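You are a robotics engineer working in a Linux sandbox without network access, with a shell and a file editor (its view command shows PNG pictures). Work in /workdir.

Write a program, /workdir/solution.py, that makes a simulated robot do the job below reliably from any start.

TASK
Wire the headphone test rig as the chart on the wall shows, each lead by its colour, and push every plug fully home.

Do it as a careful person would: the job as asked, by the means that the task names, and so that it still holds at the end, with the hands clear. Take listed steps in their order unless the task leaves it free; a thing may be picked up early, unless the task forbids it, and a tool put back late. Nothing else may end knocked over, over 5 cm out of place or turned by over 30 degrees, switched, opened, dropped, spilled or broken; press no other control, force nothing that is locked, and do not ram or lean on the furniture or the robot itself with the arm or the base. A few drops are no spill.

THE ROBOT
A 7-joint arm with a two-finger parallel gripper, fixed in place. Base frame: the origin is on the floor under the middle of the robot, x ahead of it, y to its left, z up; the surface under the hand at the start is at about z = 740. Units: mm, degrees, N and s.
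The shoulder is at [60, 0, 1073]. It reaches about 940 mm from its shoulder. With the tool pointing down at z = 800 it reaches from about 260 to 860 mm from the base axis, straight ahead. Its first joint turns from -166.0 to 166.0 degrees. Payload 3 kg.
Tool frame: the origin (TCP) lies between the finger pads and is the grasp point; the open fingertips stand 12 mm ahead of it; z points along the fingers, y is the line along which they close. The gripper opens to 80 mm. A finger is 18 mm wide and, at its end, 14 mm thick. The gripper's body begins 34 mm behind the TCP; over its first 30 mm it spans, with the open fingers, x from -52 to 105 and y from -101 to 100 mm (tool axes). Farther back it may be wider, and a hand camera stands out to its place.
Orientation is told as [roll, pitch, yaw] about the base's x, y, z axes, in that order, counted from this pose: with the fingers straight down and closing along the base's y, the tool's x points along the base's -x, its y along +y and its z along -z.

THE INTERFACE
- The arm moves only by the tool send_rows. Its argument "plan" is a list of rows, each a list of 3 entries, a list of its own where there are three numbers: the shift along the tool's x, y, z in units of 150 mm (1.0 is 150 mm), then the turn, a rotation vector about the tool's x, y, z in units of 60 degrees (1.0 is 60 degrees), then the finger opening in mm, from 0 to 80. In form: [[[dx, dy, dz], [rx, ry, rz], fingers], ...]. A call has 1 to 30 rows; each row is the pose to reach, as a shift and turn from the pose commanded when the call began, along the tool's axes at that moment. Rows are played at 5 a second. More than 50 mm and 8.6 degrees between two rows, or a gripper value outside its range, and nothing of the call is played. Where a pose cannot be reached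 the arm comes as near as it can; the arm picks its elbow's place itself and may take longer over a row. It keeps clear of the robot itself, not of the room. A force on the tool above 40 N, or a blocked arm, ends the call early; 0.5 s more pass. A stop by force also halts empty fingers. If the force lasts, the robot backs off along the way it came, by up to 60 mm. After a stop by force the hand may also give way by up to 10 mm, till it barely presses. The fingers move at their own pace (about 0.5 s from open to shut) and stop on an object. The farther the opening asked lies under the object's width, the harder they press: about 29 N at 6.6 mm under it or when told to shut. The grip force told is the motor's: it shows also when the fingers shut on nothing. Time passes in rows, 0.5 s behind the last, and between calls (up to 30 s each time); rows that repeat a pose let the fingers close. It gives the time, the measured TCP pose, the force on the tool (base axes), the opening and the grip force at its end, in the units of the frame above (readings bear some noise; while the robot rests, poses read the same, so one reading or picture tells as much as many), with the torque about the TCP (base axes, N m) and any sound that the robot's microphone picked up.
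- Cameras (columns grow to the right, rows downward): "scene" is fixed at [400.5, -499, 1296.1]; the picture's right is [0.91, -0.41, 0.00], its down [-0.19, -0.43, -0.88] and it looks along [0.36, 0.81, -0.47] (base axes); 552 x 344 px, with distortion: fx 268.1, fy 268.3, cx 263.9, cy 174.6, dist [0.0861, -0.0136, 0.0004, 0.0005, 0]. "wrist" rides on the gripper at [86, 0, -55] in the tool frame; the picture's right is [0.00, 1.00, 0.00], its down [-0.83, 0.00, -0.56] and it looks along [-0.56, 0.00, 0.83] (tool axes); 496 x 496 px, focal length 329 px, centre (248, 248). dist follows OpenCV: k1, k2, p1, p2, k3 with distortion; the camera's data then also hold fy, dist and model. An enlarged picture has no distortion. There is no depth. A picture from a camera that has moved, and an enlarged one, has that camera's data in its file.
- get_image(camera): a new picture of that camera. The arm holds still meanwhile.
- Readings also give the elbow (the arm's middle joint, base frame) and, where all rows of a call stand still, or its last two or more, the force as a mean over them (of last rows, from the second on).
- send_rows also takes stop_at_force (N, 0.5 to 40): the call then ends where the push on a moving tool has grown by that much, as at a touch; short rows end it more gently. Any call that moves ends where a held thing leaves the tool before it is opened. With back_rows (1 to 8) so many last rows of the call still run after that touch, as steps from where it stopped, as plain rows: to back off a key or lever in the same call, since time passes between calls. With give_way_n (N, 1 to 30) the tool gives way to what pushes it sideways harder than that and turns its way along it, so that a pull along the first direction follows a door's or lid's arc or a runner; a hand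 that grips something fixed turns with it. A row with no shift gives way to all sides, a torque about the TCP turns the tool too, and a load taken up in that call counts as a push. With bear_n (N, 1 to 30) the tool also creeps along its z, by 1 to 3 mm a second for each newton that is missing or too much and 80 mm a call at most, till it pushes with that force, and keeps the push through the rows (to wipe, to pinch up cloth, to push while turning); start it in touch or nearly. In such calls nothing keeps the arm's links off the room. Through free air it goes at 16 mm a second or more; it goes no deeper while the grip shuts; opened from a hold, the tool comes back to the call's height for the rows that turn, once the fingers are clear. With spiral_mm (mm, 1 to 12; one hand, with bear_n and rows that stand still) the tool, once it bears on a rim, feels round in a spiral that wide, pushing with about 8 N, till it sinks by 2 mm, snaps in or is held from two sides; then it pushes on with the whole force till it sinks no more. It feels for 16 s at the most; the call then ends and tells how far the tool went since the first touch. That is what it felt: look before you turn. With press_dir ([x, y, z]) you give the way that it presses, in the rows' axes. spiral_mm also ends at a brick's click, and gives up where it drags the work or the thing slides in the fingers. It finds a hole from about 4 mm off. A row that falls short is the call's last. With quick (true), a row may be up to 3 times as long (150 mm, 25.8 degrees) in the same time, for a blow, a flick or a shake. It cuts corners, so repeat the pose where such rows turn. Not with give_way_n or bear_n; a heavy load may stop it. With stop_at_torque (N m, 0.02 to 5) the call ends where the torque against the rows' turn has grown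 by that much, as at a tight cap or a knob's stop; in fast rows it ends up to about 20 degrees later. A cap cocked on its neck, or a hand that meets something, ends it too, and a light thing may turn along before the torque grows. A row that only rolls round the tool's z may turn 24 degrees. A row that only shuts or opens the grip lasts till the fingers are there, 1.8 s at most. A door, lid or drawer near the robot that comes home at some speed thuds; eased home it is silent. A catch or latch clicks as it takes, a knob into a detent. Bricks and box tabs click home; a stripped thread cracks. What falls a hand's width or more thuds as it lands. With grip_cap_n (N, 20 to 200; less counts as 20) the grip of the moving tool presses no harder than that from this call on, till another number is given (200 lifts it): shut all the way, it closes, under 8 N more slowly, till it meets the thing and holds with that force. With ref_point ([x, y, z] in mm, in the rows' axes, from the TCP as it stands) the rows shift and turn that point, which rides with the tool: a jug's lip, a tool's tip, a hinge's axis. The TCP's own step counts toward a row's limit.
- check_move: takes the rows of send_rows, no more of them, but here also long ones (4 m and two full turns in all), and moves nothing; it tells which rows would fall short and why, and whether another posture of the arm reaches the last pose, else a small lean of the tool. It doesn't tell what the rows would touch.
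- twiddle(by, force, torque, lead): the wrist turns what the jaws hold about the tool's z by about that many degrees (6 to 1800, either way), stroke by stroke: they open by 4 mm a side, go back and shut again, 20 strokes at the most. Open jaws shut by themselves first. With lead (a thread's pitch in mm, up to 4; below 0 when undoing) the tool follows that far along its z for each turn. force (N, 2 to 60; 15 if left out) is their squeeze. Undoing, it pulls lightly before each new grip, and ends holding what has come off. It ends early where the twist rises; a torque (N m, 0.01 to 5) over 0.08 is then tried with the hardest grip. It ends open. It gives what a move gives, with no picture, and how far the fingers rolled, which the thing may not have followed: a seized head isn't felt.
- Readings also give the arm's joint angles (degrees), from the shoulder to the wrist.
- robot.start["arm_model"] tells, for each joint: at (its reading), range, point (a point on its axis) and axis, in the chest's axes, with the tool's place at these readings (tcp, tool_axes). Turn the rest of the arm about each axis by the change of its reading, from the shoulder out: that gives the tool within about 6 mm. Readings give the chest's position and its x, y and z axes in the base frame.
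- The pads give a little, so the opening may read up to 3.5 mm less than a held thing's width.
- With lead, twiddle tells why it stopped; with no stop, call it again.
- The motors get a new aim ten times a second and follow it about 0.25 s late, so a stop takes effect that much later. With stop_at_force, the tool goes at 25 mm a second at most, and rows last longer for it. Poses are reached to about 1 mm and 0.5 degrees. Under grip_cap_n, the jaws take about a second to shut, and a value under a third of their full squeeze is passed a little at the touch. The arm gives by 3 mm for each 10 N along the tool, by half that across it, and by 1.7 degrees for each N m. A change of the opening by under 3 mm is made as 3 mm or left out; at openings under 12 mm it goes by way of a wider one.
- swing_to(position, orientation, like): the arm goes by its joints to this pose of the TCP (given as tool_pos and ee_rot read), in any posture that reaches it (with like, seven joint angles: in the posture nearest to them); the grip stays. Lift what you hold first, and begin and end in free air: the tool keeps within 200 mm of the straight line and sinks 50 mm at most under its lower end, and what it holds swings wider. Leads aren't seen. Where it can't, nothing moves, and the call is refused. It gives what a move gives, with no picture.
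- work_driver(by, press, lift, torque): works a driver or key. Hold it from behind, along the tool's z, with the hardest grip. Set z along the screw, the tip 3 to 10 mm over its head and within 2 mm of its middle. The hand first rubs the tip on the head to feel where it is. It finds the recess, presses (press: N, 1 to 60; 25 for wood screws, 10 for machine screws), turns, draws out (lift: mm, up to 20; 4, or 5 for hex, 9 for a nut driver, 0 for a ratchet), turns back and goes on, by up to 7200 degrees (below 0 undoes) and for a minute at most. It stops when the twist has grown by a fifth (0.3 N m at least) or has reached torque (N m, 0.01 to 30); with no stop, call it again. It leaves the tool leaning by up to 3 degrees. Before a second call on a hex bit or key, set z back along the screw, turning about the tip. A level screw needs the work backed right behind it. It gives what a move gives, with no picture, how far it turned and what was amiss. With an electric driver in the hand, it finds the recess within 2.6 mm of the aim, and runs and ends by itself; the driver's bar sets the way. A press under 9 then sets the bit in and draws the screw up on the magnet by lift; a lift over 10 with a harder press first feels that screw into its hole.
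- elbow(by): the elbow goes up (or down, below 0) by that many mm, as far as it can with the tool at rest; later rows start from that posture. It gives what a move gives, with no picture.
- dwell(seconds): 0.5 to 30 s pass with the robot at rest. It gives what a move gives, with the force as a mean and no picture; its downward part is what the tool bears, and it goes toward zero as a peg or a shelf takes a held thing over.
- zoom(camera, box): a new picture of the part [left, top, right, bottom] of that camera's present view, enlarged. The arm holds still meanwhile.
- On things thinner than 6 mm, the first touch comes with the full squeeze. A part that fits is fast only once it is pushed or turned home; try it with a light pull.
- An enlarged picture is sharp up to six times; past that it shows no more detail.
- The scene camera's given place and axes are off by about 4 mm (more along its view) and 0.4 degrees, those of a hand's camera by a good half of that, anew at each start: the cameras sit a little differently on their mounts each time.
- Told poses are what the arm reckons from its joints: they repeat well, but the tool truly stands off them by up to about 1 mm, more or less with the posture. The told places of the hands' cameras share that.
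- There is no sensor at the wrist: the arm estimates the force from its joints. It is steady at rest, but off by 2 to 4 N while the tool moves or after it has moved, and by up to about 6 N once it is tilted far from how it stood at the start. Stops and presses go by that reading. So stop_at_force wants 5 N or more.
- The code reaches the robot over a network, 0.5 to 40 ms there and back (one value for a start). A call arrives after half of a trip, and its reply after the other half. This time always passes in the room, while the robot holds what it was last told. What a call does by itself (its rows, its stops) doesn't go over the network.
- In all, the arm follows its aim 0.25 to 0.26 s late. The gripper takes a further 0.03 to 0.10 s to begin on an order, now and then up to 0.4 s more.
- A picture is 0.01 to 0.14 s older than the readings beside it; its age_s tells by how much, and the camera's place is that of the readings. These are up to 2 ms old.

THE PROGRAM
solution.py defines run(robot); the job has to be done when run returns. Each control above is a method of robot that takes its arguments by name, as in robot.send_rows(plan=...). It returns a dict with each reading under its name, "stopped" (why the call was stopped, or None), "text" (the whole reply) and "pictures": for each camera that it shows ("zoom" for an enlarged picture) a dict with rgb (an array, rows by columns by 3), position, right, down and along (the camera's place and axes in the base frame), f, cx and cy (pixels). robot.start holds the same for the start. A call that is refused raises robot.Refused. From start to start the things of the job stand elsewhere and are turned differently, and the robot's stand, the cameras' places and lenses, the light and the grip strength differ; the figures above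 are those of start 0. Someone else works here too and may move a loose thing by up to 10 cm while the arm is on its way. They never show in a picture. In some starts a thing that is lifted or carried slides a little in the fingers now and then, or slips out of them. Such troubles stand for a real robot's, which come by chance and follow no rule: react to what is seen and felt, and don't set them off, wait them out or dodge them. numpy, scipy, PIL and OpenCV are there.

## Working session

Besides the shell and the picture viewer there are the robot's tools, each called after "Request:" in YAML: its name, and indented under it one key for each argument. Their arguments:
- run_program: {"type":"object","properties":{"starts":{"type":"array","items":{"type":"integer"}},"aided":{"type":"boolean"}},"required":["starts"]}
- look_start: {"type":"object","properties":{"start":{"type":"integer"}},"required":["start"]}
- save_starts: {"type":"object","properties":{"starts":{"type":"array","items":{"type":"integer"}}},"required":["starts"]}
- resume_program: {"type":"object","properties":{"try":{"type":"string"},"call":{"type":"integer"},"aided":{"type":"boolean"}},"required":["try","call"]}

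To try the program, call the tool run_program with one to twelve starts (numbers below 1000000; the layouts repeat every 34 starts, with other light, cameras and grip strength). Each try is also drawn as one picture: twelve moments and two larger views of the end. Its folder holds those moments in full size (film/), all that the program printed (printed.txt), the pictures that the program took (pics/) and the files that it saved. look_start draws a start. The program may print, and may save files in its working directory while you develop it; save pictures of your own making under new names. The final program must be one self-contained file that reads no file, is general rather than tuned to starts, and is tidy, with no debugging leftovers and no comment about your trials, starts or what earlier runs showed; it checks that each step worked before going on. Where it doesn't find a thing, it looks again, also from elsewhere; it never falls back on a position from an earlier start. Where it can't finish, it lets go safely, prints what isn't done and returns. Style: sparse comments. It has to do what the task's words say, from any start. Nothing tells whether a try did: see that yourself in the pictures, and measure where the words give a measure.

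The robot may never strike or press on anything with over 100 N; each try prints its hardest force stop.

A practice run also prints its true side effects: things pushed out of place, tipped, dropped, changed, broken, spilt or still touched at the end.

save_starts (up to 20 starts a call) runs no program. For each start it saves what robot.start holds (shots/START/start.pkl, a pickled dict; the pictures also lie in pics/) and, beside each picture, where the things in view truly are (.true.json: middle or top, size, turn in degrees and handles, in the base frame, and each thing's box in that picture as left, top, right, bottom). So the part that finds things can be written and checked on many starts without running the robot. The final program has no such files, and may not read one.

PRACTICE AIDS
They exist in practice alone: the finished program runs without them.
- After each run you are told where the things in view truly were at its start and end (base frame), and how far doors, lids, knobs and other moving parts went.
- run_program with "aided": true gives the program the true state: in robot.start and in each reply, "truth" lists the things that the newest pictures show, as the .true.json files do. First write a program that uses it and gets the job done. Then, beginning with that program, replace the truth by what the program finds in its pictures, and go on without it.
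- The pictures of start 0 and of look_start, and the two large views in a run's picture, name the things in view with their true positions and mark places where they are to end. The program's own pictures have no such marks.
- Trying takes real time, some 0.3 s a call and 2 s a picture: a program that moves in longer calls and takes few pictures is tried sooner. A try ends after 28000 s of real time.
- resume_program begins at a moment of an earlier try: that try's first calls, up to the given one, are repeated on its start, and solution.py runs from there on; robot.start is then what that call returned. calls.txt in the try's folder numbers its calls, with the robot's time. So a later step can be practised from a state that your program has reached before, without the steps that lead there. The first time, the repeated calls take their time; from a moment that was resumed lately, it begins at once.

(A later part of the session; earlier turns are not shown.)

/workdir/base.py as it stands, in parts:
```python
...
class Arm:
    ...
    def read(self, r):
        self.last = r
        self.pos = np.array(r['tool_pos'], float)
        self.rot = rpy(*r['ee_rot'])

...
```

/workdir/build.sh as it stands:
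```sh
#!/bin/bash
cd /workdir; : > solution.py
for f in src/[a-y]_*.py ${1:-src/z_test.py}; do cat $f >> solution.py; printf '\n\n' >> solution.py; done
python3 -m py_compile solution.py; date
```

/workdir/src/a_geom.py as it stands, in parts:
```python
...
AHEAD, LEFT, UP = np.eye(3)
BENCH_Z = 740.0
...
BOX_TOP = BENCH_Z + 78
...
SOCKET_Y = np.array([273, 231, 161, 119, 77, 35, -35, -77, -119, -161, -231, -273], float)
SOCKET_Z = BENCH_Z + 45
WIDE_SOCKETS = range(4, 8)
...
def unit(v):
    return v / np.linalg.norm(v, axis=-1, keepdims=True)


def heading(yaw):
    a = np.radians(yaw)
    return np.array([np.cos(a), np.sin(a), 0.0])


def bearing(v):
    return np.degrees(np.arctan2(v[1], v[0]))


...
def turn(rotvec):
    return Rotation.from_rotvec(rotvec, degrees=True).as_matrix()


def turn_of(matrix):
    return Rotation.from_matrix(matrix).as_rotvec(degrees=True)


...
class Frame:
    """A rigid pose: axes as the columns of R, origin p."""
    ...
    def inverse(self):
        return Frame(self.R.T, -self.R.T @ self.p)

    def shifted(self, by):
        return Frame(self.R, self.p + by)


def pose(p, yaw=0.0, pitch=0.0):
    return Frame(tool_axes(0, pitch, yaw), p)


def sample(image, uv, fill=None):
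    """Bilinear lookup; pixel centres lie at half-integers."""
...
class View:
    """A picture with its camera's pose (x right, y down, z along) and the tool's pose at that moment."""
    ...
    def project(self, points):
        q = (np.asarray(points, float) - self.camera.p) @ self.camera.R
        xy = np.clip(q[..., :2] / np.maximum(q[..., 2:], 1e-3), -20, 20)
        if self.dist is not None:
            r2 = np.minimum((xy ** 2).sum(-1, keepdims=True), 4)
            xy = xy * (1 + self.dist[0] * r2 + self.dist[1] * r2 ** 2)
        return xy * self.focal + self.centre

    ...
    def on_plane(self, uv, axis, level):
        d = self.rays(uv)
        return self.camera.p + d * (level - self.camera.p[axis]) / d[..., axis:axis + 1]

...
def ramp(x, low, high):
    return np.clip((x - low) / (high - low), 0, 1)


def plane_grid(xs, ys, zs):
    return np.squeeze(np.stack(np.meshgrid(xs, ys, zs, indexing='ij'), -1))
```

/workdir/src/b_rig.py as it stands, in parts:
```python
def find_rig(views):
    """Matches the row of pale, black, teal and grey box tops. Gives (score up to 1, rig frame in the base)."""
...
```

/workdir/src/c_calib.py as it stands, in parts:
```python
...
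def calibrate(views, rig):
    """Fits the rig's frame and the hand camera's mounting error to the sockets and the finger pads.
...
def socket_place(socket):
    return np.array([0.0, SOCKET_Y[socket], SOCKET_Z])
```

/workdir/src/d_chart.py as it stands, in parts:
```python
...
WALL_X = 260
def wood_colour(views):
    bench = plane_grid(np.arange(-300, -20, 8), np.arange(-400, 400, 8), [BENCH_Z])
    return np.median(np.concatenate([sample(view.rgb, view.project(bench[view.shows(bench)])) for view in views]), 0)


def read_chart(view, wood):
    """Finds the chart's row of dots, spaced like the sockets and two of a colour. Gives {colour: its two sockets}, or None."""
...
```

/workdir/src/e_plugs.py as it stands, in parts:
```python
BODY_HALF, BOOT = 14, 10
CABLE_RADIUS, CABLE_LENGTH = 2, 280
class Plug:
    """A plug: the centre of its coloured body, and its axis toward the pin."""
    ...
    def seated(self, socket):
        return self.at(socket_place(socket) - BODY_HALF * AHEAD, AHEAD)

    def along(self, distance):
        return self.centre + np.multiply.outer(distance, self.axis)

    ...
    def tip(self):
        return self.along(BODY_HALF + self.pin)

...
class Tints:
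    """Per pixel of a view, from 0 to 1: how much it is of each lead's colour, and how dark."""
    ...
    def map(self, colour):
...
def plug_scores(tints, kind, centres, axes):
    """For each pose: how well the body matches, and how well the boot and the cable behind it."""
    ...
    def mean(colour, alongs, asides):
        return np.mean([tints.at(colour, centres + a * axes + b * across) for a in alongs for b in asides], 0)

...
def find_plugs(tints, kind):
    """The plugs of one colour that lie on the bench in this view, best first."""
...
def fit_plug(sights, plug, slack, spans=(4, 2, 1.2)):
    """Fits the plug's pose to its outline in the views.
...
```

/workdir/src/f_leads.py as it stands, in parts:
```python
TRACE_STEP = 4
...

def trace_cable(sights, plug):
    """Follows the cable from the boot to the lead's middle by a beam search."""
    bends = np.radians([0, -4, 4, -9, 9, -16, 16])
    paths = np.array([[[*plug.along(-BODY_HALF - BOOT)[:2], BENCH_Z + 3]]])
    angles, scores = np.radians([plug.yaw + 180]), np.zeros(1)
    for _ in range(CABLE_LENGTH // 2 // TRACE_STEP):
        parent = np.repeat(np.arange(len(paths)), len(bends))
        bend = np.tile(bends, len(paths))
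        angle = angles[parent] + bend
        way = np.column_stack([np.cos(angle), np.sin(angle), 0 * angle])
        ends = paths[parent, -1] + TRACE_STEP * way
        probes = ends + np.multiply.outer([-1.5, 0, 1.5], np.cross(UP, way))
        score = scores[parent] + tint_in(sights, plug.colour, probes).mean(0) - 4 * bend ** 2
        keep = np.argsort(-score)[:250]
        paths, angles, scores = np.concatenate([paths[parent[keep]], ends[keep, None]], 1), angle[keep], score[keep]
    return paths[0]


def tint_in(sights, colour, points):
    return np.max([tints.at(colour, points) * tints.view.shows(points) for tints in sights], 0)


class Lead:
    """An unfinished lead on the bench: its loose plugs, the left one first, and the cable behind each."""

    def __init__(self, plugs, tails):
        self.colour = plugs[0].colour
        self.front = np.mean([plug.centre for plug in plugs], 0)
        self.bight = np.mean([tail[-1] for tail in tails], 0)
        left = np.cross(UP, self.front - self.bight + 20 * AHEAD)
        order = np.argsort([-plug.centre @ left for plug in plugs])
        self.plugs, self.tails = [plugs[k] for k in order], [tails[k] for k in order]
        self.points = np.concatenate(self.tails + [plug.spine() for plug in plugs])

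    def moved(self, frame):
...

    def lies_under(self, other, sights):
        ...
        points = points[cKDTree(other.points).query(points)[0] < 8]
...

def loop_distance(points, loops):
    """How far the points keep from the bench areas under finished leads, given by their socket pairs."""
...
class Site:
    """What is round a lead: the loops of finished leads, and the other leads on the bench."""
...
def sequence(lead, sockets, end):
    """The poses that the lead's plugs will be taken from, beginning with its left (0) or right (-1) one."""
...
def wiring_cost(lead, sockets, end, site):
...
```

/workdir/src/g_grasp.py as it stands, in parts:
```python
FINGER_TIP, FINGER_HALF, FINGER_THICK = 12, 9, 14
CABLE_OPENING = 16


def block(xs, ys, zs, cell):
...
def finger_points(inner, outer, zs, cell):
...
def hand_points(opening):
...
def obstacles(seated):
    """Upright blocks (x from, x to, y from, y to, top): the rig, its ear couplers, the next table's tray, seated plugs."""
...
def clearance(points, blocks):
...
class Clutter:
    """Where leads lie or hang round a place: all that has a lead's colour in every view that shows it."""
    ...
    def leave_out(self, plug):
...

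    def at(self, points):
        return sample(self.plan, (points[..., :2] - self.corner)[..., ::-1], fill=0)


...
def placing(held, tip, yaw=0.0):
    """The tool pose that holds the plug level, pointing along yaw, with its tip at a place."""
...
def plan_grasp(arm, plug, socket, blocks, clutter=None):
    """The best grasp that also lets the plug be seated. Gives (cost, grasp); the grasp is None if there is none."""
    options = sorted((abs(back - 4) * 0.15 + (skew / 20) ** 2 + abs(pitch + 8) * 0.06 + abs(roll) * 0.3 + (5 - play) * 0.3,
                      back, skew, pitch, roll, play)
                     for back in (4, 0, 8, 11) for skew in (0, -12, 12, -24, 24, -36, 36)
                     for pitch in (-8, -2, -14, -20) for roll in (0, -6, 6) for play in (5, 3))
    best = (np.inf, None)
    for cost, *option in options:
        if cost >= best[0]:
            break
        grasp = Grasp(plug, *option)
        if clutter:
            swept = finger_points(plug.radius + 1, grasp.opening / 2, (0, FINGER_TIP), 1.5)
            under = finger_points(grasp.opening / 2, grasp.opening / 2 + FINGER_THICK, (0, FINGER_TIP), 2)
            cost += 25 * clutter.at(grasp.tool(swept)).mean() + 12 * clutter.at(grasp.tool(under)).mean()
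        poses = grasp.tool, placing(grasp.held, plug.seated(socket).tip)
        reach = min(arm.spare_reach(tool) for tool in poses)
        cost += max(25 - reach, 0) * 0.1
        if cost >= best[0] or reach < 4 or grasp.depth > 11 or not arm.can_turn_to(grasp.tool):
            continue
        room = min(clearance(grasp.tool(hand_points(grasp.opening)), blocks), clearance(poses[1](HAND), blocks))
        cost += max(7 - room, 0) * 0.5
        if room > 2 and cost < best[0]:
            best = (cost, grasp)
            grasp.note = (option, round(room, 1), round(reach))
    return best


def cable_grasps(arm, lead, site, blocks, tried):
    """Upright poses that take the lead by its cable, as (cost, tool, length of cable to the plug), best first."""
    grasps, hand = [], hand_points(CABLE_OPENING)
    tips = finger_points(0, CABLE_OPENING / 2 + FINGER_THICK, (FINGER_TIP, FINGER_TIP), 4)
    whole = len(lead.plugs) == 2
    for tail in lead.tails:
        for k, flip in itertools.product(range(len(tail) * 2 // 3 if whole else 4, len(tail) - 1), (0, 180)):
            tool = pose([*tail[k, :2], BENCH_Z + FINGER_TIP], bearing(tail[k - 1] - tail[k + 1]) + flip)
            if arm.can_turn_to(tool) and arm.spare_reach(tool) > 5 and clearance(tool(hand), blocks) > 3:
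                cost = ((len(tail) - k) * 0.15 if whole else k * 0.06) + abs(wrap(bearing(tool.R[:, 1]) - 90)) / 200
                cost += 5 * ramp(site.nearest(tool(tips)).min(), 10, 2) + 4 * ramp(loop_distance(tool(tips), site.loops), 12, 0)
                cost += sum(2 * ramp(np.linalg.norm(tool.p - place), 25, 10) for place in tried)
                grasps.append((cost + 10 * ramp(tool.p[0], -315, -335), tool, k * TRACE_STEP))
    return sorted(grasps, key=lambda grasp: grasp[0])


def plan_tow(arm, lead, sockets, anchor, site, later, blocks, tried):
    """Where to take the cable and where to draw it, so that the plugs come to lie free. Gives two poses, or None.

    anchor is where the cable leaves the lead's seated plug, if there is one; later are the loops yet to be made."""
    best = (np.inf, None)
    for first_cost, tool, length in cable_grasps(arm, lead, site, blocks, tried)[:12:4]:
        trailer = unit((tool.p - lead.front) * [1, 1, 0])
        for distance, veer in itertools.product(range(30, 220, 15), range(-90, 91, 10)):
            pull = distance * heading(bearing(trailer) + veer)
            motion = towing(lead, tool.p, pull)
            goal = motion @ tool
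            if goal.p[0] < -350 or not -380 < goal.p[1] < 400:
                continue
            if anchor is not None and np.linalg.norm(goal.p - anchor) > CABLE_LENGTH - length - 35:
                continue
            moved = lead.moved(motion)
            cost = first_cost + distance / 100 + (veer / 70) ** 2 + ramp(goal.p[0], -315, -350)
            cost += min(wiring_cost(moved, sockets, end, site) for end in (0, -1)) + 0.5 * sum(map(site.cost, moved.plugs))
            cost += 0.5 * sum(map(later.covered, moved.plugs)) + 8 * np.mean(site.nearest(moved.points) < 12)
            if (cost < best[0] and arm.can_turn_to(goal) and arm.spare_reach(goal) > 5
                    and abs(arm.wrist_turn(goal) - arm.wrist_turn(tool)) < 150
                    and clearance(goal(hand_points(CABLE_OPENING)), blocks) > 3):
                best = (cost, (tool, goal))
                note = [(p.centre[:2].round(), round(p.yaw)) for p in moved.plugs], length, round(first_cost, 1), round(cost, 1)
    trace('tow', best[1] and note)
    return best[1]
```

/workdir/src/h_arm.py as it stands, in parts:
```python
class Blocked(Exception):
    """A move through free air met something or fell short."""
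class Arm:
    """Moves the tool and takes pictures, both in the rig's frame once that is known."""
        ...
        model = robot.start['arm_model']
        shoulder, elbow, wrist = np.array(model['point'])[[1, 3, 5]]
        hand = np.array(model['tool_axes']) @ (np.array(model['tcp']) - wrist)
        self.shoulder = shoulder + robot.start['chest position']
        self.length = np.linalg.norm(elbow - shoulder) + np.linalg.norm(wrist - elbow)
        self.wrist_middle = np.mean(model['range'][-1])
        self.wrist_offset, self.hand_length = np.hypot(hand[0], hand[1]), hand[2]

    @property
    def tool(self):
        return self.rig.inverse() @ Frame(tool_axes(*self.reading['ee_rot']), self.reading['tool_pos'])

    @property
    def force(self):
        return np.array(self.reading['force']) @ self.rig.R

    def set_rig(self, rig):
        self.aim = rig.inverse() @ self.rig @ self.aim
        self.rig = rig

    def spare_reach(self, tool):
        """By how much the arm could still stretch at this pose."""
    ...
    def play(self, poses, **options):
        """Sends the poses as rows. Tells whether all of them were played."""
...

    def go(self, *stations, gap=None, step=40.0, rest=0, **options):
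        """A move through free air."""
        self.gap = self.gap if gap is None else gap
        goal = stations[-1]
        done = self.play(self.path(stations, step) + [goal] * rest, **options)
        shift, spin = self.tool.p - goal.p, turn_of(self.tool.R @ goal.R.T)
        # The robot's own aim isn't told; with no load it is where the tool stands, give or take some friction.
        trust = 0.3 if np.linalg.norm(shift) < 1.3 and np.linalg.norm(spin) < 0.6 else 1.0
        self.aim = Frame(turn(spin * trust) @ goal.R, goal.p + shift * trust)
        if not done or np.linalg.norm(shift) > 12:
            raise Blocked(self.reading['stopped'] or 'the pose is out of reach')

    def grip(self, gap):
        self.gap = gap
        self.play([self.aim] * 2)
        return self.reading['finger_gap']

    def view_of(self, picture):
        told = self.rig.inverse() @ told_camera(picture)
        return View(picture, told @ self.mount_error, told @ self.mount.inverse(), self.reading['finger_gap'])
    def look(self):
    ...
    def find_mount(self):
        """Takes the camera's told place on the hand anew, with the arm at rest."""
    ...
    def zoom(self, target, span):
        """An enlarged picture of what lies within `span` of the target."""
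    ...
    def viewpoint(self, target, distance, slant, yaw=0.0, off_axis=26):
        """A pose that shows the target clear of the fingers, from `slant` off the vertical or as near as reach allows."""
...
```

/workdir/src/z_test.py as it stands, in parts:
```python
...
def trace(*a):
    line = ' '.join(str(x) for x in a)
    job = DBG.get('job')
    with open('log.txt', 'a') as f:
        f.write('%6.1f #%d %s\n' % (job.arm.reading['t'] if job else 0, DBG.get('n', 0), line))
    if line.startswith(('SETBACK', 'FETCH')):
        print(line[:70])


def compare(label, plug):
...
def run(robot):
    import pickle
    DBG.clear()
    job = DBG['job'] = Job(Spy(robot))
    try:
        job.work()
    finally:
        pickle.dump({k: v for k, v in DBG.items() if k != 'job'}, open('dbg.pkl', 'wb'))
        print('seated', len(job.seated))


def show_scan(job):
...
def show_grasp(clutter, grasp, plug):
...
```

```bash
cd /workdir && cp -r src /tmp/src_011 && python3 - <<'E'
import re
def sub(path, old, new):
    s=open(path).read(); assert s.count(old)==1,(path,old,s.count(old)); open(path,'w').write(s.replace(old,new))
# leads
sub('src/f_leads.py','''def trace_cable(sights, plug):
    """Follows the cable from the boot to the lead's middle by a beam search."""''','''def trace_cable(sights, plug, length=CABLE_LENGTH // 2):
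    """Follows the cable from the boot by a beam search."""''')
sub('src/f_leads.py','range(CABLE_LENGTH // 2 // TRACE_STEP)','range(length // TRACE_STEP)')
sub('src/f_leads.py','''def tint_in(''','''def far_end(sights, plug):
    """Where the lead's other plug has to be, going by the cable."""
    path = trace_cable(sights, plug, CABLE_LENGTH)
    axis = unit(path[-1] - path[-3])
    return plug.at(path[-1] + (BOOT + BODY_HALF) * axis, axis)


def tint_in(''')
sub('src/f_leads.py','''    def __init__(self, plugs, tails):
        self.colour = plugs[0].colour
''','''    def __init__(self, plugs, tails, hidden=False):
        self.colour, self.hidden = plugs[0].colour, hidden
''')
# grasp
sub('src/g_grasp.py','''            under = finger_points(grasp.opening / 2, grasp.opening / 2 + FINGER_THICK, (0, FINGER_TIP), 2)
            cost += 25 * clutter.at(grasp.tool(swept)).mean() + 12 * clutter.at(grasp.tool(under)).mean()
''','''            under = finger_points(grasp.opening / 2, grasp.opening / 2 + FINGER_THICK, (0, FINGER_TIP), 2)
            swept, under = clutter.at(grasp.tool(swept)), clutter.at(grasp.tool(under))
            cost += 25 * swept.mean() + 12 * under.mean() + 2 * under.max() * max(grasp.depth - 8, 0)
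''')
sub('src/g_grasp.py','grasp.depth > 11 or','grasp.depth > DEEPEST or')
sub('src/g_grasp.py','CABLE_OPENING = 16\n','CABLE_OPENING = 16\nDEEPEST = 11.3  # how far toward the fingertips a plug may sit\n')
sub('src/g_grasp.py','''            grasp.note = (option, round(room, 1), round(reach))
''','''            grasp.note = (option, round(room, 1), round(reach))  # dbg
''')
sub('src/g_grasp.py','''round(first_cost, 1), round(cost, 1)
''','''round(first_cost, 1), round(cost, 1)  # dbg
''')
sub('src/g_grasp.py','''def cable_grasps(''','''def plan_rest(arm, grasp, anchor, site, blocks):
    """The tool pose that lays a held plug down on a free spot near where it was taken."""
    def cost(tool):
        plug = grasp.held.moved(tool)
        strain = 0 if anchor is None else ramp(np.linalg.norm(plug.centre - anchor), 170, 230)
        barred = arm.spare_reach(tool) < 4 or clearance(tool(hand_points(grasp.opening)), blocks) < 2
        return site.cost(plug) + np.linalg.norm(tool.p - grasp.tool.p) / 60 + 8 * strain + 100 * barred

    span = np.arange(-90, 91, 15)
    return min((grasp.tool.shifted(shift) for shift in plane_grid(span, span, [3]).reshape(-1, 3)), key=cost)


def cable_grasps(''')
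E
cat > src/i_job.py <<'E'
HOVER = 70
FLUSH = 1.8  # a plug that measures no farther from its panel is home
ATTEMPTS = 12


class Setback(Exception):
    """A step didn't work and has to be begun again."""


class Job:
    def __init__(self, robot):
        self.robot = robot
        self.arm = Arm(robot)
        self.troubles = (Setback, Blocked, robot.Refused)
        self.wood = self.current = self.grasp = None
        self.wiring, self.kinds, self.seated, self.grasps = {}, {}, {}, {}
        self.sights, self.leads, self.last_seen = [], {}, {}
        self.attempts, self.tows, self.doubts = (collections.Counter() for _ in range(3))
        self.awkward, self.hitches = set(), []

    def locate_rig(self):
        arm, pictures = self.arm, self.robot.start['pictures']
        views = [arm.view_of(pictures['wrist']), View(pictures['scene'])]
        score, rig = find_rig(views)
        trace('rig', score)
        azimuth = bearing(arm.tool.p)
        middle = bearing(views[1].camera([0, 0, 900]))
        for goal in middle + np.array([0, 35, 70, -35, -70]):
            if score > 0.38 and self.measure_rig(rig):
                return
            arm.set_rig(Frame())
            arc = np.linspace(azimuth, goal, 4)
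            arm.go(*[pose(450 * heading(a) + UP * (BENCH_Z + 380), a, 5) for a in arc], rest=2)
            views.append(arm.look())
            azimuth, (score, rig) = goal, find_rig(views[2:])
            trace('rig', score)
        raise Setback('the rig is not to be found')

    def measure_rig(self, rig):
        """Looks at the sockets from close by. Tells whether they were where the rough frame puts them."""
        arm, views = self.arm, []
        arm.set_rig(rig)
        for y in np.array([190, 0, -190]) * (1 if arm.tool.p[1] > 0 else -1):
            arm.go(arm.viewpoint([0, y, SOCKET_Z], 250, 45, off_axis=32), rest=2)
            if not views:
                arm.find_mount()
            views.append(arm.look())
        frame, error, seen = calibrate(views, Frame())
        trace('rig', len(seen), (rig @ frame).p.round(1), bearing((rig @ frame).R[:, 0]))
        if len(seen) < 10:
            return False
        arm.set_rig(rig @ Frame(frame.R, frame.p * [1, 1, 0]))
        arm.mount_error = error
        self.wood = wood_colour(views)
        return True

    def study_chart(self):
        arm = self.arm
        for y, distance, slant in (-20, 520, 62), (-20, 600, 70), (130, 520, 66), (-170, 520, 66), (0, 440, 75):
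            arm.go(arm.viewpoint([WALL_X, y, BOX_TOP + 170], distance, slant, off_axis=42), rest=2)
            if wiring := read_chart(arm.look(), self.wood):
                break
        else:
            raise Setback('the chart cannot be read')
        trace(wiring)
        self.wiring = wiring
        self.kinds = {colour: Plug(colour, sockets[0] in WIDE_SOCKETS) for colour, sockets in wiring.items()}
        self.last_seen = {colour: 1.3 * SOCKET_Y[sockets].mean() for colour, sockets in wiring.items()}

    def open_sockets(self, colour):
        return [socket for socket in self.wiring[colour] if socket not in self.seated]

    def unfinished(self):
        return [colour for colour in self.wiring if self.open_sockets(colour)]

    def site(self, colour, also_wired=()):
        loops = [pair for other, pair in self.wiring.items() if other in also_wired or not self.open_sockets(other)]
        return Site(loops, [lead for other, lead in self.leads.items() if other != colour])

    def anchor(self, colour):
        """Where the cable leaves the lead's seated plug, if it has one."""
        return next((plug.along(-BODY_HALF - BOOT) for plug in self.seated.values() if plug.colour == colour), None)

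    def ghosts(self, view, colour):
        """Where on the bench the colour's seated plugs seem to lie in this view."""
        return [plug.at(view.on_plane(view.project(plug.centre), 2, BENCH_Z + plug.radius), plug.axis)
                for plug in self.seated.values() if plug.colour == colour]

    def loose_plugs(self, tints, colour):
        """Gives (trust, plug) for each plug of the colour that lies on the bench in this view."""
        found = []
        for plug in find_plugs(tints, self.kinds[colour])[:5]:
            if all(np.linalg.norm(plug.centre - ghost.centre) > 12 for ghost in self.ghosts(tints.view, colour)):
                plug, quality = fit_plug([tints], plug, [3, 3, 0.01, 10, 0.01], (3, 1.5))
                if quality > 0.42:
                    found.append((quality - np.linalg.norm((plug.centre - tints.view.camera.p)[:2]) / 600, plug))
        return found

    def sight_over(self, place):
        return min(self.sights, key=lambda tints: np.linalg.norm((tints.view.camera.p - place)[:2]))

    def lookouts(self, wanted, missing):
        """Yields (x, y, distance, slant): over where the leads were last seen, then elsewhere while any is missing."""
        ys, stops = sorted(self.last_seen[colour] for colour in wanted), []
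        while ys:
            group = [y for y in ys if y < ys[0] + 230]
            stops.append(np.clip((group[0] + group[-1]) / 2, -280, 300))
            ys = ys[len(group):]
        if abs(stops[0] - self.arm.tool.p[1]) > abs(stops[-1] - self.arm.tool.p[1]):
            stops.reverse()
        for y in stops:
            yield -140, y, 360 if len(wanted) > 1 else 310, 0
        for side, slant in (70, 25), (-70, 40):
            if missing():
                yield -90, np.clip(self.last_seen[missing()[0]] + side, -280, 300), 300, slant
        for x, y in (-200, -260), (-200, 0), (-200, 260), (-40, 260), (-40, 0), (-40, -260):
            if len(missing()) == len(wanted) or (x < -100 and missing() and not self.seated):
                yield x, y, 360, 0

    def scan(self, wanted):
        """Looks down on the bench for the wanted leads, and notes all leads seen."""
        self.sights, self.leads = [], {}
        found = {colour: [] for colour in self.unfinished()}

        def missing():
            return [colour for colour in wanted if len(found[colour]) < len(self.open_sockets(colour))]

        for x, y, distance, slant in self.lookouts(wanted, missing):
            self.arm.go(self.arm.viewpoint([x, y, BENCH_Z], distance, slant), gap=80, rest=2)
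            self.sights.append(Tints(self.arm.look(), self.wood))
            for colour, known in found.items():
                ranked = sorted(known + self.loose_plugs(self.sights[-1], colour), key=lambda item: -item[0])
                known[:] = [(trust, plug) for k, (trust, plug) in enumerate(ranked)
                            if all(np.linalg.norm(plug.centre - other.centre) > 11 for _, other in ranked[:k])]
        for colour, known in found.items():
            plugs = [plug for _, plug in known[:len(self.open_sockets(colour))]]
            hidden = len(plugs) == len(self.open_sockets(colour)) - 1
            if hidden and plugs:
                plugs.append(far_end(self.sights, plugs[0]))
            elif hidden:
                overhead = self.sight_over(self.anchor(colour) - 100 * AHEAD)
                plugs.append(far_end([overhead], self.ghosts(overhead.view, colour)[0]))
            if plugs:
                lead = self.leads[colour] = Lead(plugs, [trace_cable(self.sights, plug) for plug in plugs], hidden)
                self.last_seen[colour] = lead.points[:, 1].mean()
        trace('scan', len(self.sights), 'hidden', [colour for colour in wanted if colour in self.leads and self.leads[colour].hidden], 'missing', missing())
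        show_scan(self)

    def rank_ends(self, lead):
        """The lead's ends that can be begun with as it lies, best first."""
        sockets, site, blocks = self.open_sockets(lead.colour), self.site(lead.colour), obstacles(self.seated)
        if lead.hidden or lead.colour in self.awkward:
            return []
        if len(sockets) == 1:
            plug, = lead.plugs
            free = loop_distance(plug.along(np.array([-BODY_HALF - BOOT, 0])), site.loops) > 0
            return [0] if free and plan_grasp(self.arm, plug, sockets[0], blocks)[1] else []
        ends = []
        for end in sorted((0, -1), key=lambda end: wiring_cost(lead, sockets, end, site)):
            first, second = sequence(lead, sockets, end)
            plugs = [first, second.at(second.centre + 10 * AHEAD, second.axis)]
            if (max(map(site.covered, plugs + lead.plugs)) < 0.5 and wiring_cost(lead, sockets, end, site) < 10
                    and all(plan_grasp(self.arm, plug, sockets[end - k], blocks)[1] for k, plug in enumerate(plugs))):
                ends.append(end)
        return ends

    def next_lead(self, leads):
        """The lead to wire next: one that lies on top, and whose loop will cover few of the others."""
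        ready = {lead: bool(self.rank_ends(lead)) for lead in leads}
        pairs = list(itertools.permutations(leads, 2))
        under = {(a, b): a.lies_under(b, self.sights) for a, b in pairs}
        covers = {}
        for a, b in pairs:
            site, sockets = Site([self.wiring[a.colour]], []), self.open_sockets(b.colour)
            end = min((0, -1), key=lambda end: wiring_cost(b, sockets, end, site))
            covers[a, b] = max(map(site.covered, sequence(b, sockets, end) + b.plugs))

        def cost(order):
            tows = sum(max([covers[a, b] for a in order[:k]] + [not ready[b]]) for k, b in enumerate(order))
            tangles = sum(3 * under[pair] + 0.3 * covers[pair] for pair in itertools.combinations(order, 2))
            first = order[0]
            delay = 0.1 * (not ready[first]) + 1.5 * first.hidden + max(self.attempts[first.colour] - 3, 0)
            return tows + tangles + delay + abs(first.front[1] - self.arm.tool.p[1]) / 1e4

        order = min(itertools.permutations(leads), key=cost)  # dbg
        trace('order', [(lead.colour, int(ready[lead])) for lead in order], round(cost(order), 1), 'under', [(a.colour, b.colour) for a, b in pairs if under[a, b]])
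        return min(itertools.permutations(leads), key=cost)[0]

    def step(self, todo):
        """Seats one plug, or lays one lead free for that."""
        wanted = [colour for colour in todo if len(self.open_sockets(colour)) == 1][:1] or todo
        self.current = wanted[0]
        self.scan(wanted)
        leads = [self.leads[colour] for colour in wanted if colour in self.leads]
        if not leads:
            self.attempts[self.current] += 3
            raise Setback('no loose plug is to be seen')
        lead = self.next_lead(leads)
        colour = self.current = lead.colour
        for other in leads:
            in_the_way = loop_distance(other.bight[None], [self.wiring[colour]]) < 35
            if other is not lead and in_the_way and not other.hidden and self.tows[other.colour] < 2:
                self.current = other.colour
                return self.tow(other, [colour])
        ends, sockets = self.rank_ends(lead), self.open_sockets(colour)
        if lead.hidden or colour in self.awkward or (not ends and self.tows[colour] < 2):
            return self.tow(lead)
        end = ends[0] if ends else min((0, -1), key=lambda end: wiring_cost(lead, sockets, end, self.site(colour)))
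        plugs, socket = sequence(lead, sockets, end), sockets[end]
        trace('==', colour, socket, [(p.centre[:2].round(), round(p.yaw)) for p in plugs], ends, round(wiring_cost(lead, sockets, end, self.site(colour)), 1))
        held = self.carry(self.pick(plugs[0], socket), socket)
        self.secure(colour, socket, self.insert(held, socket))
        self.last_seen[colour], self.tows[colour] = plugs[-1].centre[1], 0

    def tow(self, lead, also_wired=()):
        """Takes the lead by its cable and draws it to where its plugs can be gripped."""
        arm, colour = self.arm, lead.colour
        self.tows[colour] += 1
        self.awkward.discard(colour)
        later = Site([self.wiring[other] for other in self.unfinished() if other != colour], [])
        plan = plan_tow(arm, lead, self.open_sockets(colour), self.anchor(colour), self.site(colour, also_wired), later,
                        obstacles(self.seated), self.hitches)
        if plan is None:
            raise Setback('the hand has no room at the cable')
        start, goal = plan
        trace('FETCH', colour, start.p[:2].round(), goal.p[:2].round(), round(bearing(-start.R[:, 0])), round(bearing(-goal.R[:, 0])))
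        self.hitches.append(start.p)
        arm.go(start.shifted(UP * HOVER), gap=CABLE_OPENING, rest=2)
        tints = Tints(arm.look(), self.wood)
        shifts = np.arange(-7, 7.1, 0.5)
        strips = start(plane_grid(np.arange(-6, 7, 2), shifts, [FINGER_TIP - 3]))
        profile = ndimage.gaussian_filter1d(tints.at(colour, strips).mean(0), 2)
        if profile.max() < 0.4:
            raise Setback('the cable is not where it was seen')
        start = start.shifted(start.R[:, 1] * shifts[profile.argmax()])
        arm.go(start.shifted(UP * 15), step=20)
        arm.feel(start.shifted(UP * 0.7))
        trace('down', shifts[profile.argmax()], (arm.tool.p - start.p).round(1), arm.force.round(1))
        if not 1 < arm.grip(0) < 2 * CABLE_RADIUS + 1:
            trace('gripped', arm.reading['finger_gap'])
            raise Setback('the fingers did not close on the cable alone')
        arm.feel(start.shifted(UP * 35), goal.shifted(UP * 35), force=10)
        arm.feel(arm.aim.at_height(goal.p[2] + 6))
        trace('towed', arm.reading['finger_gap'], (arm.tool.p - goal.p).round())
        arm.grip(CABLE_OPENING)
        arm.go(arm.aim.shifted(UP * HOVER), step=25)
        self.last_seen[colour] = lead.moved(goal @ start.inverse()).points[:, 1].mean()

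    def examine(self, plug, socket):
        """Looks at a loose plug from two places close by. Gives the plug as measured and what lies round it."""
        arm = self.arm
        hover = self.choose_grasp(plug, socket).tool.shifted(UP * (HOVER + 12))
        sides = [hover.shifted(side * 50 * heading(plug.yaw + 90) + UP * 5) for side in (-1, 1)]
        sights = []
        for tool in min(sides, key=lambda tool: tool.p[0] - arm.spare_reach(tool)), hover:
            arm.go(tool, gap=2 * plug.radius + 10, rest=2)
            sights.append(Tints(arm.zoom(plug.centre, 50), self.wood))
        plug, quality = fit_plug(sights, plug, [3, 3, 3, 8, 8])
        compare('stereo', plug)
        if quality < 0.5:
            if self.attempts[plug.colour] % 3 == 2:
                self.awkward.add(plug.colour)
            raise Setback('the plug is not where it was seen')
        if plug.centre[2] < BENCH_Z + plug.radius + 2.5 and abs(plug.axis[2]) < 0.05:
            flat = plug.at([*plug.centre[:2], BENCH_Z + plug.radius], heading(plug.yaw))
            plug = fit_plug(sights[1:], flat, [2, 2, 0.01, 5, 0.01], (2, 1.2))[0]
        clutter = Clutter(sights + [self.sight_over(plug.centre)], plug.centre, 50)
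        clutter.leave_out(plug)
        return plug, clutter

    def choose_grasp(self, plug, socket, clutter=None):
        cost, grasp = plan_grasp(self.arm, plug, socket, obstacles(self.seated), clutter)
        if grasp is None:
            self.awkward.add(plug.colour)
            raise Setback('the hand has no room at the plug')
        trace('grasp' if clutter else 'rough', round(cost, 1), grasp.note)
        return grasp

    def take(self, grasp):
        """Goes down on the plug and grips it. Gives the plug in the tool frame."""
        arm = self.arm
        arm.go(grasp.tool.shifted(UP * HOVER), grasp.tool.shifted(UP * 18), gap=grasp.opening, step=20)
        arm.feel(grasp.tool)
        trace('down', (arm.tool.p - grasp.tool.p).round(1), arm.force.round(1))
        excess = arm.grip(0) - 2 * grasp.held.radius
        trace('gripped', arm.reading['finger_gap'], (arm.tool.p - grasp.tool.p).round(1), arm.force.round(1))
        if not -3.5 < excess < 1:
            if arm.holding or arm.tool.p[2] > grasp.tool.p[2] + 2:
                self.awkward.add(grasp.held.colour)
            raise Setback('the fingers did not close on the plug alone')
        held = grasp.held.moved(arm.tool.inverse() @ grasp.tool)
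        return held.at(held.centre * [1, 0, 1], unit(held.axis * [1, 0, 1]))

    def pick(self, plug, socket):
        """Lifts a loose plug. Gives it in the tool frame."""
        arm = self.arm
        compare('overhead', plug)
        plug, clutter = self.examine(plug, socket)
        grasp = self.choose_grasp(plug, socket, clutter)
        show_grasp(clutter, grasp, plug)
        held = self.take(grasp)
        self.grasp = self.grasps[socket] = grasp
        shallow = grasp.depth + arm.tool.p[2] - grasp.tool.p[2] > DEEPEST
        way = [arm.tool.shifted(UP * 1.5)]
        if clutter.over_pin(plug) or loop_distance(plug.tip[None], self.site(plug.colour).loops) < 10:
            way.append(way[0].shifted(-(plug.pin + 10) * heading(plug.yaw)))
            trace('NOTE slide back', clutter.over_pin(plug))
        if not arm.feel(*way, way[-1].shifted(UP * HOVER), force=14):
            self.awkward.add(plug.colour)
            raise Setback('the lead is caught or has slipped')
        if shallow:
            raise Setback('the plug sits at the very tips of the fingers')
        return held

    def carry(self, held, socket):
        """Brings the plug before its socket. Gives it in the tool frame as it is seen there."""
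        arm = self.arm
        clear = arm.aim.shifted(AHEAD * min(-60 - arm.aim.p[0], 0))
        before = placing(held, socket_place(socket) - 18 * AHEAD)
        arm.go(clear, before.shifted(UP * 30), before, step=20, rest=2)
        trace('carried', arm.reading['finger_gap'], arm.force.round(1), arm.reading['joint angles'])
        if arm.reading['finger_gap'] < held.radius:
            raise Setback('the plug slipped out of the fingers')
        tints = Tints(arm.zoom(arm.tool(held.along(BODY_HALF / 2)), 35), self.wood)
        compare('carried', held.moved(arm.tool))
        plug, quality = fit_plug([tints], held.moved(arm.tool), [3, 1, 0.01, 1, 0.01])
        compare('carried fit', plug)
        seen = plug.moved(arm.tool.inverse())
        if (quality < 0.35 or np.linalg.norm(seen.centre - held.centre) > 5.5) and self.doubts[socket] < 2:
            self.doubts[socket] += 1
            raise Setback('the plug has slid in the fingers')
        return seen

    def insert(self, held, socket):
        """Threads the pin into the socket, pushes and lets go. Tells whether the plug snapped in."""
        arm, mouth = self.arm, socket_place(socket)
        arm.sounds = ''
        for width, lift in (3, 0.3), (5, 2), (5, -2):
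            arm.go(placing(held, mouth + UP * lift - AHEAD), step=4)
            arm.bear(AHEAD, 20, width)
            trace('spiral', (arm.tool(held.along(BODY_HALF)) - mouth).round(1), arm.force.round(1), arm.sounds, arm.reading['stopped'])
            if arm.tool(held.tip)[0] > 4 or not arm.holding:
                return self.push(held)
            arm.go(placing(held, mouth - 8 * AHEAD), step=4)
        raise Setback('the pin did not find the socket')

    def push(self, held):
        """A last firm push on the held plug, which is then let go. Tells whether it snapped in."""
        arm = self.arm
        if arm.holding:
            rest = arm.aim
            firm = rest.shifted(6.5 * AHEAD)
            arm.play(arm.path([firm], 2.5) + [firm] * 2)
            trace('push', arm.tool(held.along(BODY_HALF)).round(1), arm.force.round(1), arm.sounds)
            arm.play(arm.path([rest], 4))
        arm.grip(2 * held.radius + 10)
        arm.aim, self.grasp = arm.tool, None
        arm.go(arm.aim.shifted(UP * 50), step=20)
        return 'snap' in arm.sounds

    def inspect(self, colour, socket):
        """Gives the plug that sticks in the socket and how far it is from home, or None if none is seen there."""
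        arm, home = self.arm, self.kinds[colour].seated(socket)
        for side in 0, 30, -30:
            arm.go(pose(home.centre + [-6, side, 70], pitch=-8), step=25, rest=2)
            tints = Tints(arm.zoom(home.along(-10), 42), self.wood)
            centres = home.along(-np.arange(0.0, home.pin))
            body, tail = plug_scores(tints, home, centres, home.axis)
            plug, quality = fit_plug([tints], home.at(centres[(body + tail).argmax()], AHEAD), [3, 1, 0.01, 1, 0.01])
            compare('seated', plug)
            if quality > 0.3 and tail.max() > 0.4:
                trace('RESULT', colour, socket, round(home.centre[0] - plug.centre[0], 1), round(quality, 2), body.max().round(2), tail.max().round(2), (body + tail).argmax(), arm.sounds)
                return plug, home.centre[0] - plug.centre[0]
        trace('RESULT', colour, socket, 'not seen')
        return None

    def secure(self, colour, socket, snapped):
        """Makes sure that the plug is fully home, gripping it anew and pushing again where that is in doubt."""
        arm = self.arm
        for attempt in range(3):
            plug, gap = self.inspect(colour, socket) or (self.kinds[colour].seated(socket), np.inf)
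            if (gap < FLUSH and snapped) or (attempt and (gap < FLUSH or snapped)):
                self.seated[socket] = plug.seated(socket)
                return
            held = self.take(self.choose_grasp(plug, socket))
            self.grasp, arm.sounds = self.grasps[socket], ''
            if attempt < 2:
                arm.bear(AHEAD, 20, 1)
                snapped = self.push(held) or snapped
        raise Setback('the plug does not go home')

    def let_go(self):
        """Lays down what is held and lifts the hand clear."""
        arm, grasp, self.grasp = self.arm, self.grasp, None
        if grasp and arm.holding:
            colour = grasp.held.colour
            rest = plan_rest(arm, grasp, self.anchor(colour), self.site(colour), obstacles(self.seated))
            trace('NOTE put down', grasp.tool.p.round(), rest.p.round())
            drawn = arm.aim.shifted(AHEAD * min(-70 - arm.aim.p[0], 0))
            above = rest.shifted(UP * HOVER)
            arm.feel(drawn, drawn.at_height(above.p[2]), above, force=25)
            arm.feel(arm.aim.at_height(rest.p[2]), force=10)
        arm.grip(max(arm.gap, arm.reading['finger_gap'] + 8, 22) if arm.gap < 60 else 80)
        arm.play(arm.path([arm.aim.at_height(max(arm.aim.p[2], BOX_TOP + 40))], 20))

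    def guarded(self, action, *args):
        try:
            action(*args)
        except self.troubles as trouble:
            trace('SETBACK', self.current, trouble)
            print(f'{self.current} lead: {trouble}')
            self.let_go()
        self.attempts[self.current] += 1

    def review(self):
        """Looks at each seated plug once more, and sees to any that isn't home. Tells whether all were."""
        fine = True
        for socket, plug in sorted(self.seated.items()):
            seen = self.inspect(plug.colour, socket)
            if not seen or seen[1] > FLUSH:
                fine, self.current = False, plug.colour
                del self.seated[socket]
                self.guarded(self.secure, plug.colour, socket, False)
        return fine

    def work(self):
        self.locate_rig()
        self.study_chart()
        for _ in range(3):
            while todo := [colour for colour in self.unfinished() if self.attempts[colour] < ATTEMPTS]:
                self.guarded(self.step, todo)
            if self.review():
                break

    def finish(self):
        self.let_go()
        if self.wiring:
            self.arm.play(self.arm.path([self.arm.aim.shifted(UP * 60), pose([-250, 0, BENCH_Z + 250])], 30))
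        for colour in self.unfinished():
            print(f'Not done: the {colour} lead is not fully plugged in.')
E
python3 - <<'E'
def sub(path, old, new):
    s=open(path).read(); assert s.count(old)==1,(path,old,s.count(old)); open(path,'w').write(s.replace(old,new))
sub('/workdir/src/a_geom.py','''        return Frame(self.R, self.p + by)
''','''        return Frame(self.R, self.p + by)

    def at_height(self, z):
        return Frame(self.R, [*self.p[:2], z])
''')
sub('/workdir/src/g_grasp.py','''    def at(self, points):
        return sample(self.plan''','''    def over_pin(self, plug):
        pin = plug.along(np.arange(BODY_HALF - 4, BODY_HALF + plug.pin + 3))
        return self.at(pin + np.multiply.outer([-10, 0, 10], heading(plug.yaw + 90))[:, None]).sum() > 4

    def at(self, points):
        return sample(self.plan''')
sub('/workdir/src/h_arm.py','''    def set_rig(self, rig):''','''    @property
    def holding(self):
        return self.gap == 0 and self.reading['finger_gap'] > 1

    def set_rig(self, rig):''')
sub('/workdir/src/h_arm.py','''        """A move through free air."""
        self.gap = self.gap if gap is None else gap
        goal = stations[-1]
        done = self.play(self.path(stations, step) + [goal] * rest, **options)
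        shift, spin = self.tool.p - goal.p, turn_of(self.tool.R @ goal.R.T)
        # The robot's own aim isn't told; with no load it is where the tool stands, give or take some friction.
        trust = 0.3 if np.linalg.norm(shift) < 1.3 and np.linalg.norm(spin) < 0.6 else 1.0
        self.aim = Frame(turn(spin * trust) @ goal.R, goal.p + shift * trust)
        if not done or np.linalg.norm(shift) > 12:
            raise Blocked(self.reading['stopped'] or 'the pose is out of reach')
''','''        """A move through free air."""
        self.gap = self.gap if gap is None else gap
        goal = stations[-1]
        done = self.play(self.path(stations, step) + [goal] * rest)
        shift, spin = self.tool.p - goal.p, turn_of(self.tool.R @ goal.R.T)
        # The robot's own aim isn't told; with no load it is where the tool stands, give or take some friction.
        trust = 0.3 if np.linalg.norm(shift) < 1.3 and np.linalg.norm(spin) < 0.6 else 1.0
        self.aim = Frame(turn(spin * trust) @ goal.R, goal.p + shift * trust)
        if not done or np.linalg.norm(shift) > 12:
            raise Blocked(self.reading['stopped'] or 'the pose is out of reach')

    def feel(self, *stations, force=8):
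        """A slow move that ends where it meets a resistance. Tells whether it got to its end."""
        return self.play(self.path(stations, 10), stop_at_force=force)

    def bear(self, way, force, spiral):
        self.play([self.aim] * 5, bear_n=force, press_dir=(way @ self.aim.R).tolist(), spiral_mm=spiral)
''')
sub('/workdir/src/h_arm.py','step=40.0, rest=0, **options):','step=40.0, rest=0):')
sub('/workdir/src/z_test.py','''        job.work()
''','''        job.work()
        job.finish()
''')
sub('/workdir/src/z_test.py',"if line.startswith(('SETBACK', 'FETCH')):","if line.startswith('FAULT'):")
E
cd /workdir; grep -h -A12 "spiral" runs/011_start8/printed.txt | head -5; grep -rh "commanded pose" runs/*/printed.txt runs/*/log.txt | sed -E 's/[-0-9.]+/N/g' | cut -c1-330 | sort | uniq -c | sort -rn | head -8
```

```text
     14  N #N NOTE [] stopped in row N: the force on the tool passed its limit at N N (the readings are from after the stop); the commanded pose is now the measured one
      4  N #N spiral [ N N N] [N  N  N] heard: snap stopped in row N: it sank and bears again, or is held from two sides; the commanded pose is now the measured one
      4  N #N SETBACK orange stopped in row N: the force on the tool passed its limit at N N (the readings are from after the stop); the commanded pose is now the measured one
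      4  N #N SETBACK green stopped in row N: the force on the tool passed its limit at N N (the readings are from after the stop); the commanded pose is now the measured one
      4  N #N SETBACK blue stopped in row N: the force on the tool passed its limit at N N (the readings are from after the stop); the commanded pose is now the measured one
      3  N #N spiral [N N N] [N N N] heard: snap stopped in row N: it sank and bears again, or is held from two sides; the commanded pose is now the measured one
      3  N #N spiral [N N N] [N  N N] heard: snap stopped in row N: it sank and bears again, or is held from two sides; the commanded pose is now the measured one
      3  N #N spiral [ N N N] [N N N] heard: snap stopped in row N: it sank and bears again, or is held from two sides; the commanded pose is now the measured one
```

```bash
cd /workdir && cat > ed.py <<'E'
def sub(path, old, new):
    path='/workdir/src/'+path
    s=open(path).read(); assert s.count(old)==1,(path,old,s.count(old)); open(path,'w').write(s.replace(old,new))
E
python3 - <<'E'
from ed import sub
sub('i_job.py','''        if lead.hidden or colour in self.awkward or (not ends''','''        for socket in sockets:
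            if lead.hidden and socket in self.grasps and self.inspect(colour, socket):
                return self.secure(colour, socket, False)
        if lead.hidden or colour in self.awkward or (not ends''')
E
./build.sh; python3 -m pyflakes solution.py 2>&1 | head
```

```text
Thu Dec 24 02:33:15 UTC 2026
python3.13: No module named pyflakes
```

Request:
run_program:
  starts: [2,4,7,23]
  aided: true

```text
start 2: the program ran to its end; ended at 514 s after 337 calls; force stops 0; side effects: none; picture: runs/012_start2/film.png
truly, at the start (base frame, mm): white lead middle [334.0, 324.0, 744.0]; white plug middle [343.0, 426.0, 746.0], turned -18.0 degrees; white plug middle [393.0, 406.0, 746.0], turned -25.0 degrees; red lead middle [237.0, 562.0, 743.0]; red plug middle [301.0, 640.0, 746.0], turned -54.0 degrees; red plug middle [331.0, 598.0, 746.0], turned -54.0 degrees; blue lead middle [543.0, 233.0, 743.0]; blue plug middle [562.0, 341.0, 747.0], turned -24.0 degrees; blue plug middle [610.0, 319.0, 747.0], turned -24.0 degrees; yellow lead middle [382.0, 326.0, 743.0]; yellow plug middle [460.0, 402.0, 747.0], turned -59.0 degrees; yellow plug middle [486.0, 357.0, 747.0], turned -58.0 degrees; green lead middle [661.0, 78.0, 743.0]; green plug middle [677.0, 178.0, 746.0], turned -24.0 degrees; green plug middle [724.0, 157.0, 746.0], turned -24.0 degrees; orange lead middle [453.0, 163.0, 743.0]
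truly, at the end (base frame, mm): white lead middle [363.0, 513.0, 765.0]; white plug middle [390.0, 618.0, 785.0], turned -45.0 degrees; white plug middle [469.0, 539.0, 785.0], turned -45.0 degrees; red lead middle [394.0, 482.0, 767.0]; red plug middle [420.0, 588.0, 784.0], turned -45.0 degrees; red plug middle [499.0, 509.0, 785.0], turned -45.0 degrees; blue lead middle [503.0, 375.0, 763.0]; blue plug middle [535.0, 485.0, 785.0], turned -45.0 degrees; blue plug middle [614.0, 406.0, 785.0], turned -45.0 degrees; yellow lead middle [532.0, 345.0, 765.0]; yellow plug middle [564.0, 455.0, 785.0], turned -45.0 degrees; yellow plug middle [643.0, 376.0, 785.0], turned -45.0 degrees; green lead middle [641.0, 235.0, 766.0]; green plug middle [668.0, 341.0, 785.0], turned -45.0 degrees; green plug middle [747.0, 262.0, 785.0], turned -45.0 degrees; orange lead middle [670.0, 205.0, 768.0]
seated 12

start 4: the program ran to its end; ended at 467 s after 314 calls; force stops 0; side effects: none; picture: runs/012_start4/film.png
truly, at the start (base frame, mm): white lead middle [422.0, 334.0, 743.0]; white plug middle [499.0, 399.0, 746.0], turned -65.0 degrees; white plug middle [522.0, 352.0, 746.0], turned -65.0 degrees; red lead middle [321.0, 317.0, 743.0]; red plug middle [356.0, 412.0, 746.0], turned -34.0 degrees; red plug middle [398.0, 383.0, 746.0], turned -37.0 degrees; blue lead middle [610.0, 184.0, 744.0]; blue plug middle [698.0, 249.0, 747.0], turned -67.0 degrees; blue plug middle [716.0, 201.0, 747.0], turned -65.0 degrees; yellow lead middle [564.0, 200.0, 744.0]; yellow plug middle [565.0, 309.0, 747.0], turned -15.0 degrees; yellow plug middle [616.0, 297.0, 747.0], turned -15.0 degrees; green lead middle [783.0, -83.0, 743.0]; green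 plug middle [819.0, 12.0, 746.0], turned -36.0 degrees; green plug middle [861.0, -18.0, 746.0], turned -36.0 degrees; orange lead middle [641.0, 53.0, 743.0]
truly, at the end (base frame, mm): white lead middle [469.0, 406.0, 767.0]; white plug middle [496.0, 512.0, 785.0], turned -45.0 degrees; white plug middle [576.0, 433.0, 785.0], turned -45.0 degrees; red lead middle [499.0, 376.0, 769.0]; red plug middle [526.0, 482.0, 785.0], turned -45.0 degrees; red plug middle [605.0, 403.0, 785.0], turned -45.0 degrees; blue lead middle [611.0, 266.0, 765.0]; blue plug middle [641.0, 379.0, 785.0], turned -45.0 degrees; blue plug middle [720.0, 300.0, 785.0], turned -45.0 degrees; yellow lead middle [637.0, 239.0, 767.0]; yellow plug middle [670.0, 349.0, 785.0], turned -45.0 degrees; yellow plug middle [750.0, 270.0, 785.0], turned -45.0 degrees; green lead middle [746.0, 129.0, 769.0]; green plug middle [774.0, 235.0, 785.0], turned -45.0 degrees; green plug middle [853.0, 155.0, 785.0], turned -44.0 degrees; orange lead middle [777.0, 99.0, 766.0]
seated 12

start 7: the program ran to its end; ended at 526 s after 333 calls; force stops 0; side effects: none; picture: runs/012_start7/film.png
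truly, at the start (base frame, mm): white lead middle [465.0, -34.0, 743.0]; white plug middle [562.0, -5.0, 746.0], turned -88.0 degrees; white plug middle [564.0, -57.0, 746.0], turned -88.0 degrees; red lead middle [553.0, 34.0, 743.0]; red plug middle [644.0, 74.0, 746.0], turned -79.0 degrees; red plug middle [654.0, 23.0, 746.0], turned -79.0 degrees; blue lead middle [528.0, -177.0, 743.0]; blue plug middle [636.0, -164.0, 747.0], turned -97.0 degrees; blue plug middle [629.0, -216.0, 747.0], turned -97.0 degrees; yellow lead middle [544.0, -93.0, 743.0]; yellow plug middle [652.0, -71.0, 747.0], turned -94.0 degrees; yellow plug middle [648.0, -123.0, 747.0], turned -94.0 degrees; green lead middle [517.0, -477.0, 743.0]; green plug middle [610.0, -436.0, 746.0], turned -81.0 degrees; green plug middle [618.0, -488.0, 746.0], turned -81.0 degrees; orange lead middle [575.0, -332.0, 743.0]
truly, at the end (base frame, mm): white lead middle [619.0, 56.0, 767.0]; white plug middle [713.0, 111.0, 785.0], turned -90.0 degrees; white plug middle [713.0, -1.0, 785.0], turned -90.0 degrees; red lead middle [619.0, 18.0, 768.0]; red plug middle [713.0, 69.0, 785.0], turned -90.0 degrees; red plug middle [713.0, -43.0, 785.0], turned -90.0 degrees; blue lead middle [620.0, -142.0, 766.0]; blue plug middle [721.0, -85.0, 785.0], turned -90.0 degrees; blue plug middle [721.0, -197.0, 785.0], turned -90.0 degrees; yellow lead middle [620.0, -186.0, 765.0]; yellow plug middle [721.0, -127.0, 785.0], turned -90.0 degrees; yellow plug middle [721.0, -239.0, 785.0], turned -90.0 degrees; green lead middle [619.0, -337.0, 767.0]; green plug middle [713.0, -281.0, 785.0], turned -90.0 degrees; green plug middle [713.0, -393.0, 785.0], turned -90.0 degrees; orange lead middle [619.0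, -377.0, 768.0]
seated 12

start 23: the program ran to its end; ended at 581 s after 391 calls; force stops 0; side effects: none; picture: runs/012_start23/film.png
truly, at the start (base frame, mm): white lead middle [478.0, 316.0, 743.0]; red lead middle [353.0, 359.0, 743.0]; blue lead middle [667.0, 118.0, 743.0]; blue plug middle [729.0, 208.0, 747.0], turned -49.0 degrees; blue plug middle [763.0, 169.0, 747.0], turned -49.0 degrees; yellow lead middle [571.0, 179.0, 743.0]; yellow plug middle [589.0, 286.0, 747.0], turned -24.0 degrees; yellow plug middle [637.0, 265.0, 747.0], turned -24.0 degrees; green lead middle [657.0, -60.0, 743.0]; green plug middle [724.0, 16.0, 746.0], turned -55.0 degrees; green plug middle [753.0, -27.0, 746.0], turned -56.0 degrees; orange lead middle [726.0, 9.0, 743.0]; orange plug middle [767.0, 102.0, 746.0], turned -39.0 degrees; orange plug middle [807.0, 69.0, 746.0], turned -39.0 degrees
truly, at the end (base frame, mm): white lead middle [504.0, 372.0, 766.0]; white plug middle [532.0, 477.0, 785.0], turned -45.0 degrees; white plug middle [611.0, 397.0, 785.0], turned -45.0 degrees; red lead middle [536.0, 340.0, 767.0]; red plug middle [561.0, 447.0, 785.0], turned -45.0 degrees; red plug middle [641.0, 368.0, 785.0], turned -45.0 degrees; blue lead middle [644.0, 232.0, 766.0]; blue plug middle [676.0, 344.0, 785.0], turned -45.0 degrees; blue plug middle [755.0, 264.0, 785.0], turned -45.0 degrees; yellow lead middle [672.0, 204.0, 767.0]; yellow plug middle [706.0, 314.0, 785.0], turned -45.0 degrees; yellow plug middle [785.0, 235.0, 785.0], turned -45.0 degrees; green lead middle [783.0, 94.0, 764.0]; green plug middle [808.0, 199.0, 785.0], turned -45.0 degrees; green plug middle [888.0, 120.0, 785.0], turned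 -45.0 degrees; orange lead middle [734.0, 123.0, 760.0]
orange lead: the hand has no room at the plug
orange lead: the hand has no room at the plug
orange lead: the hand has no room at the plug
orange lead: the hand has no room at the plug
Not done: the orange lead is not fully plugged in.
seated 11
```

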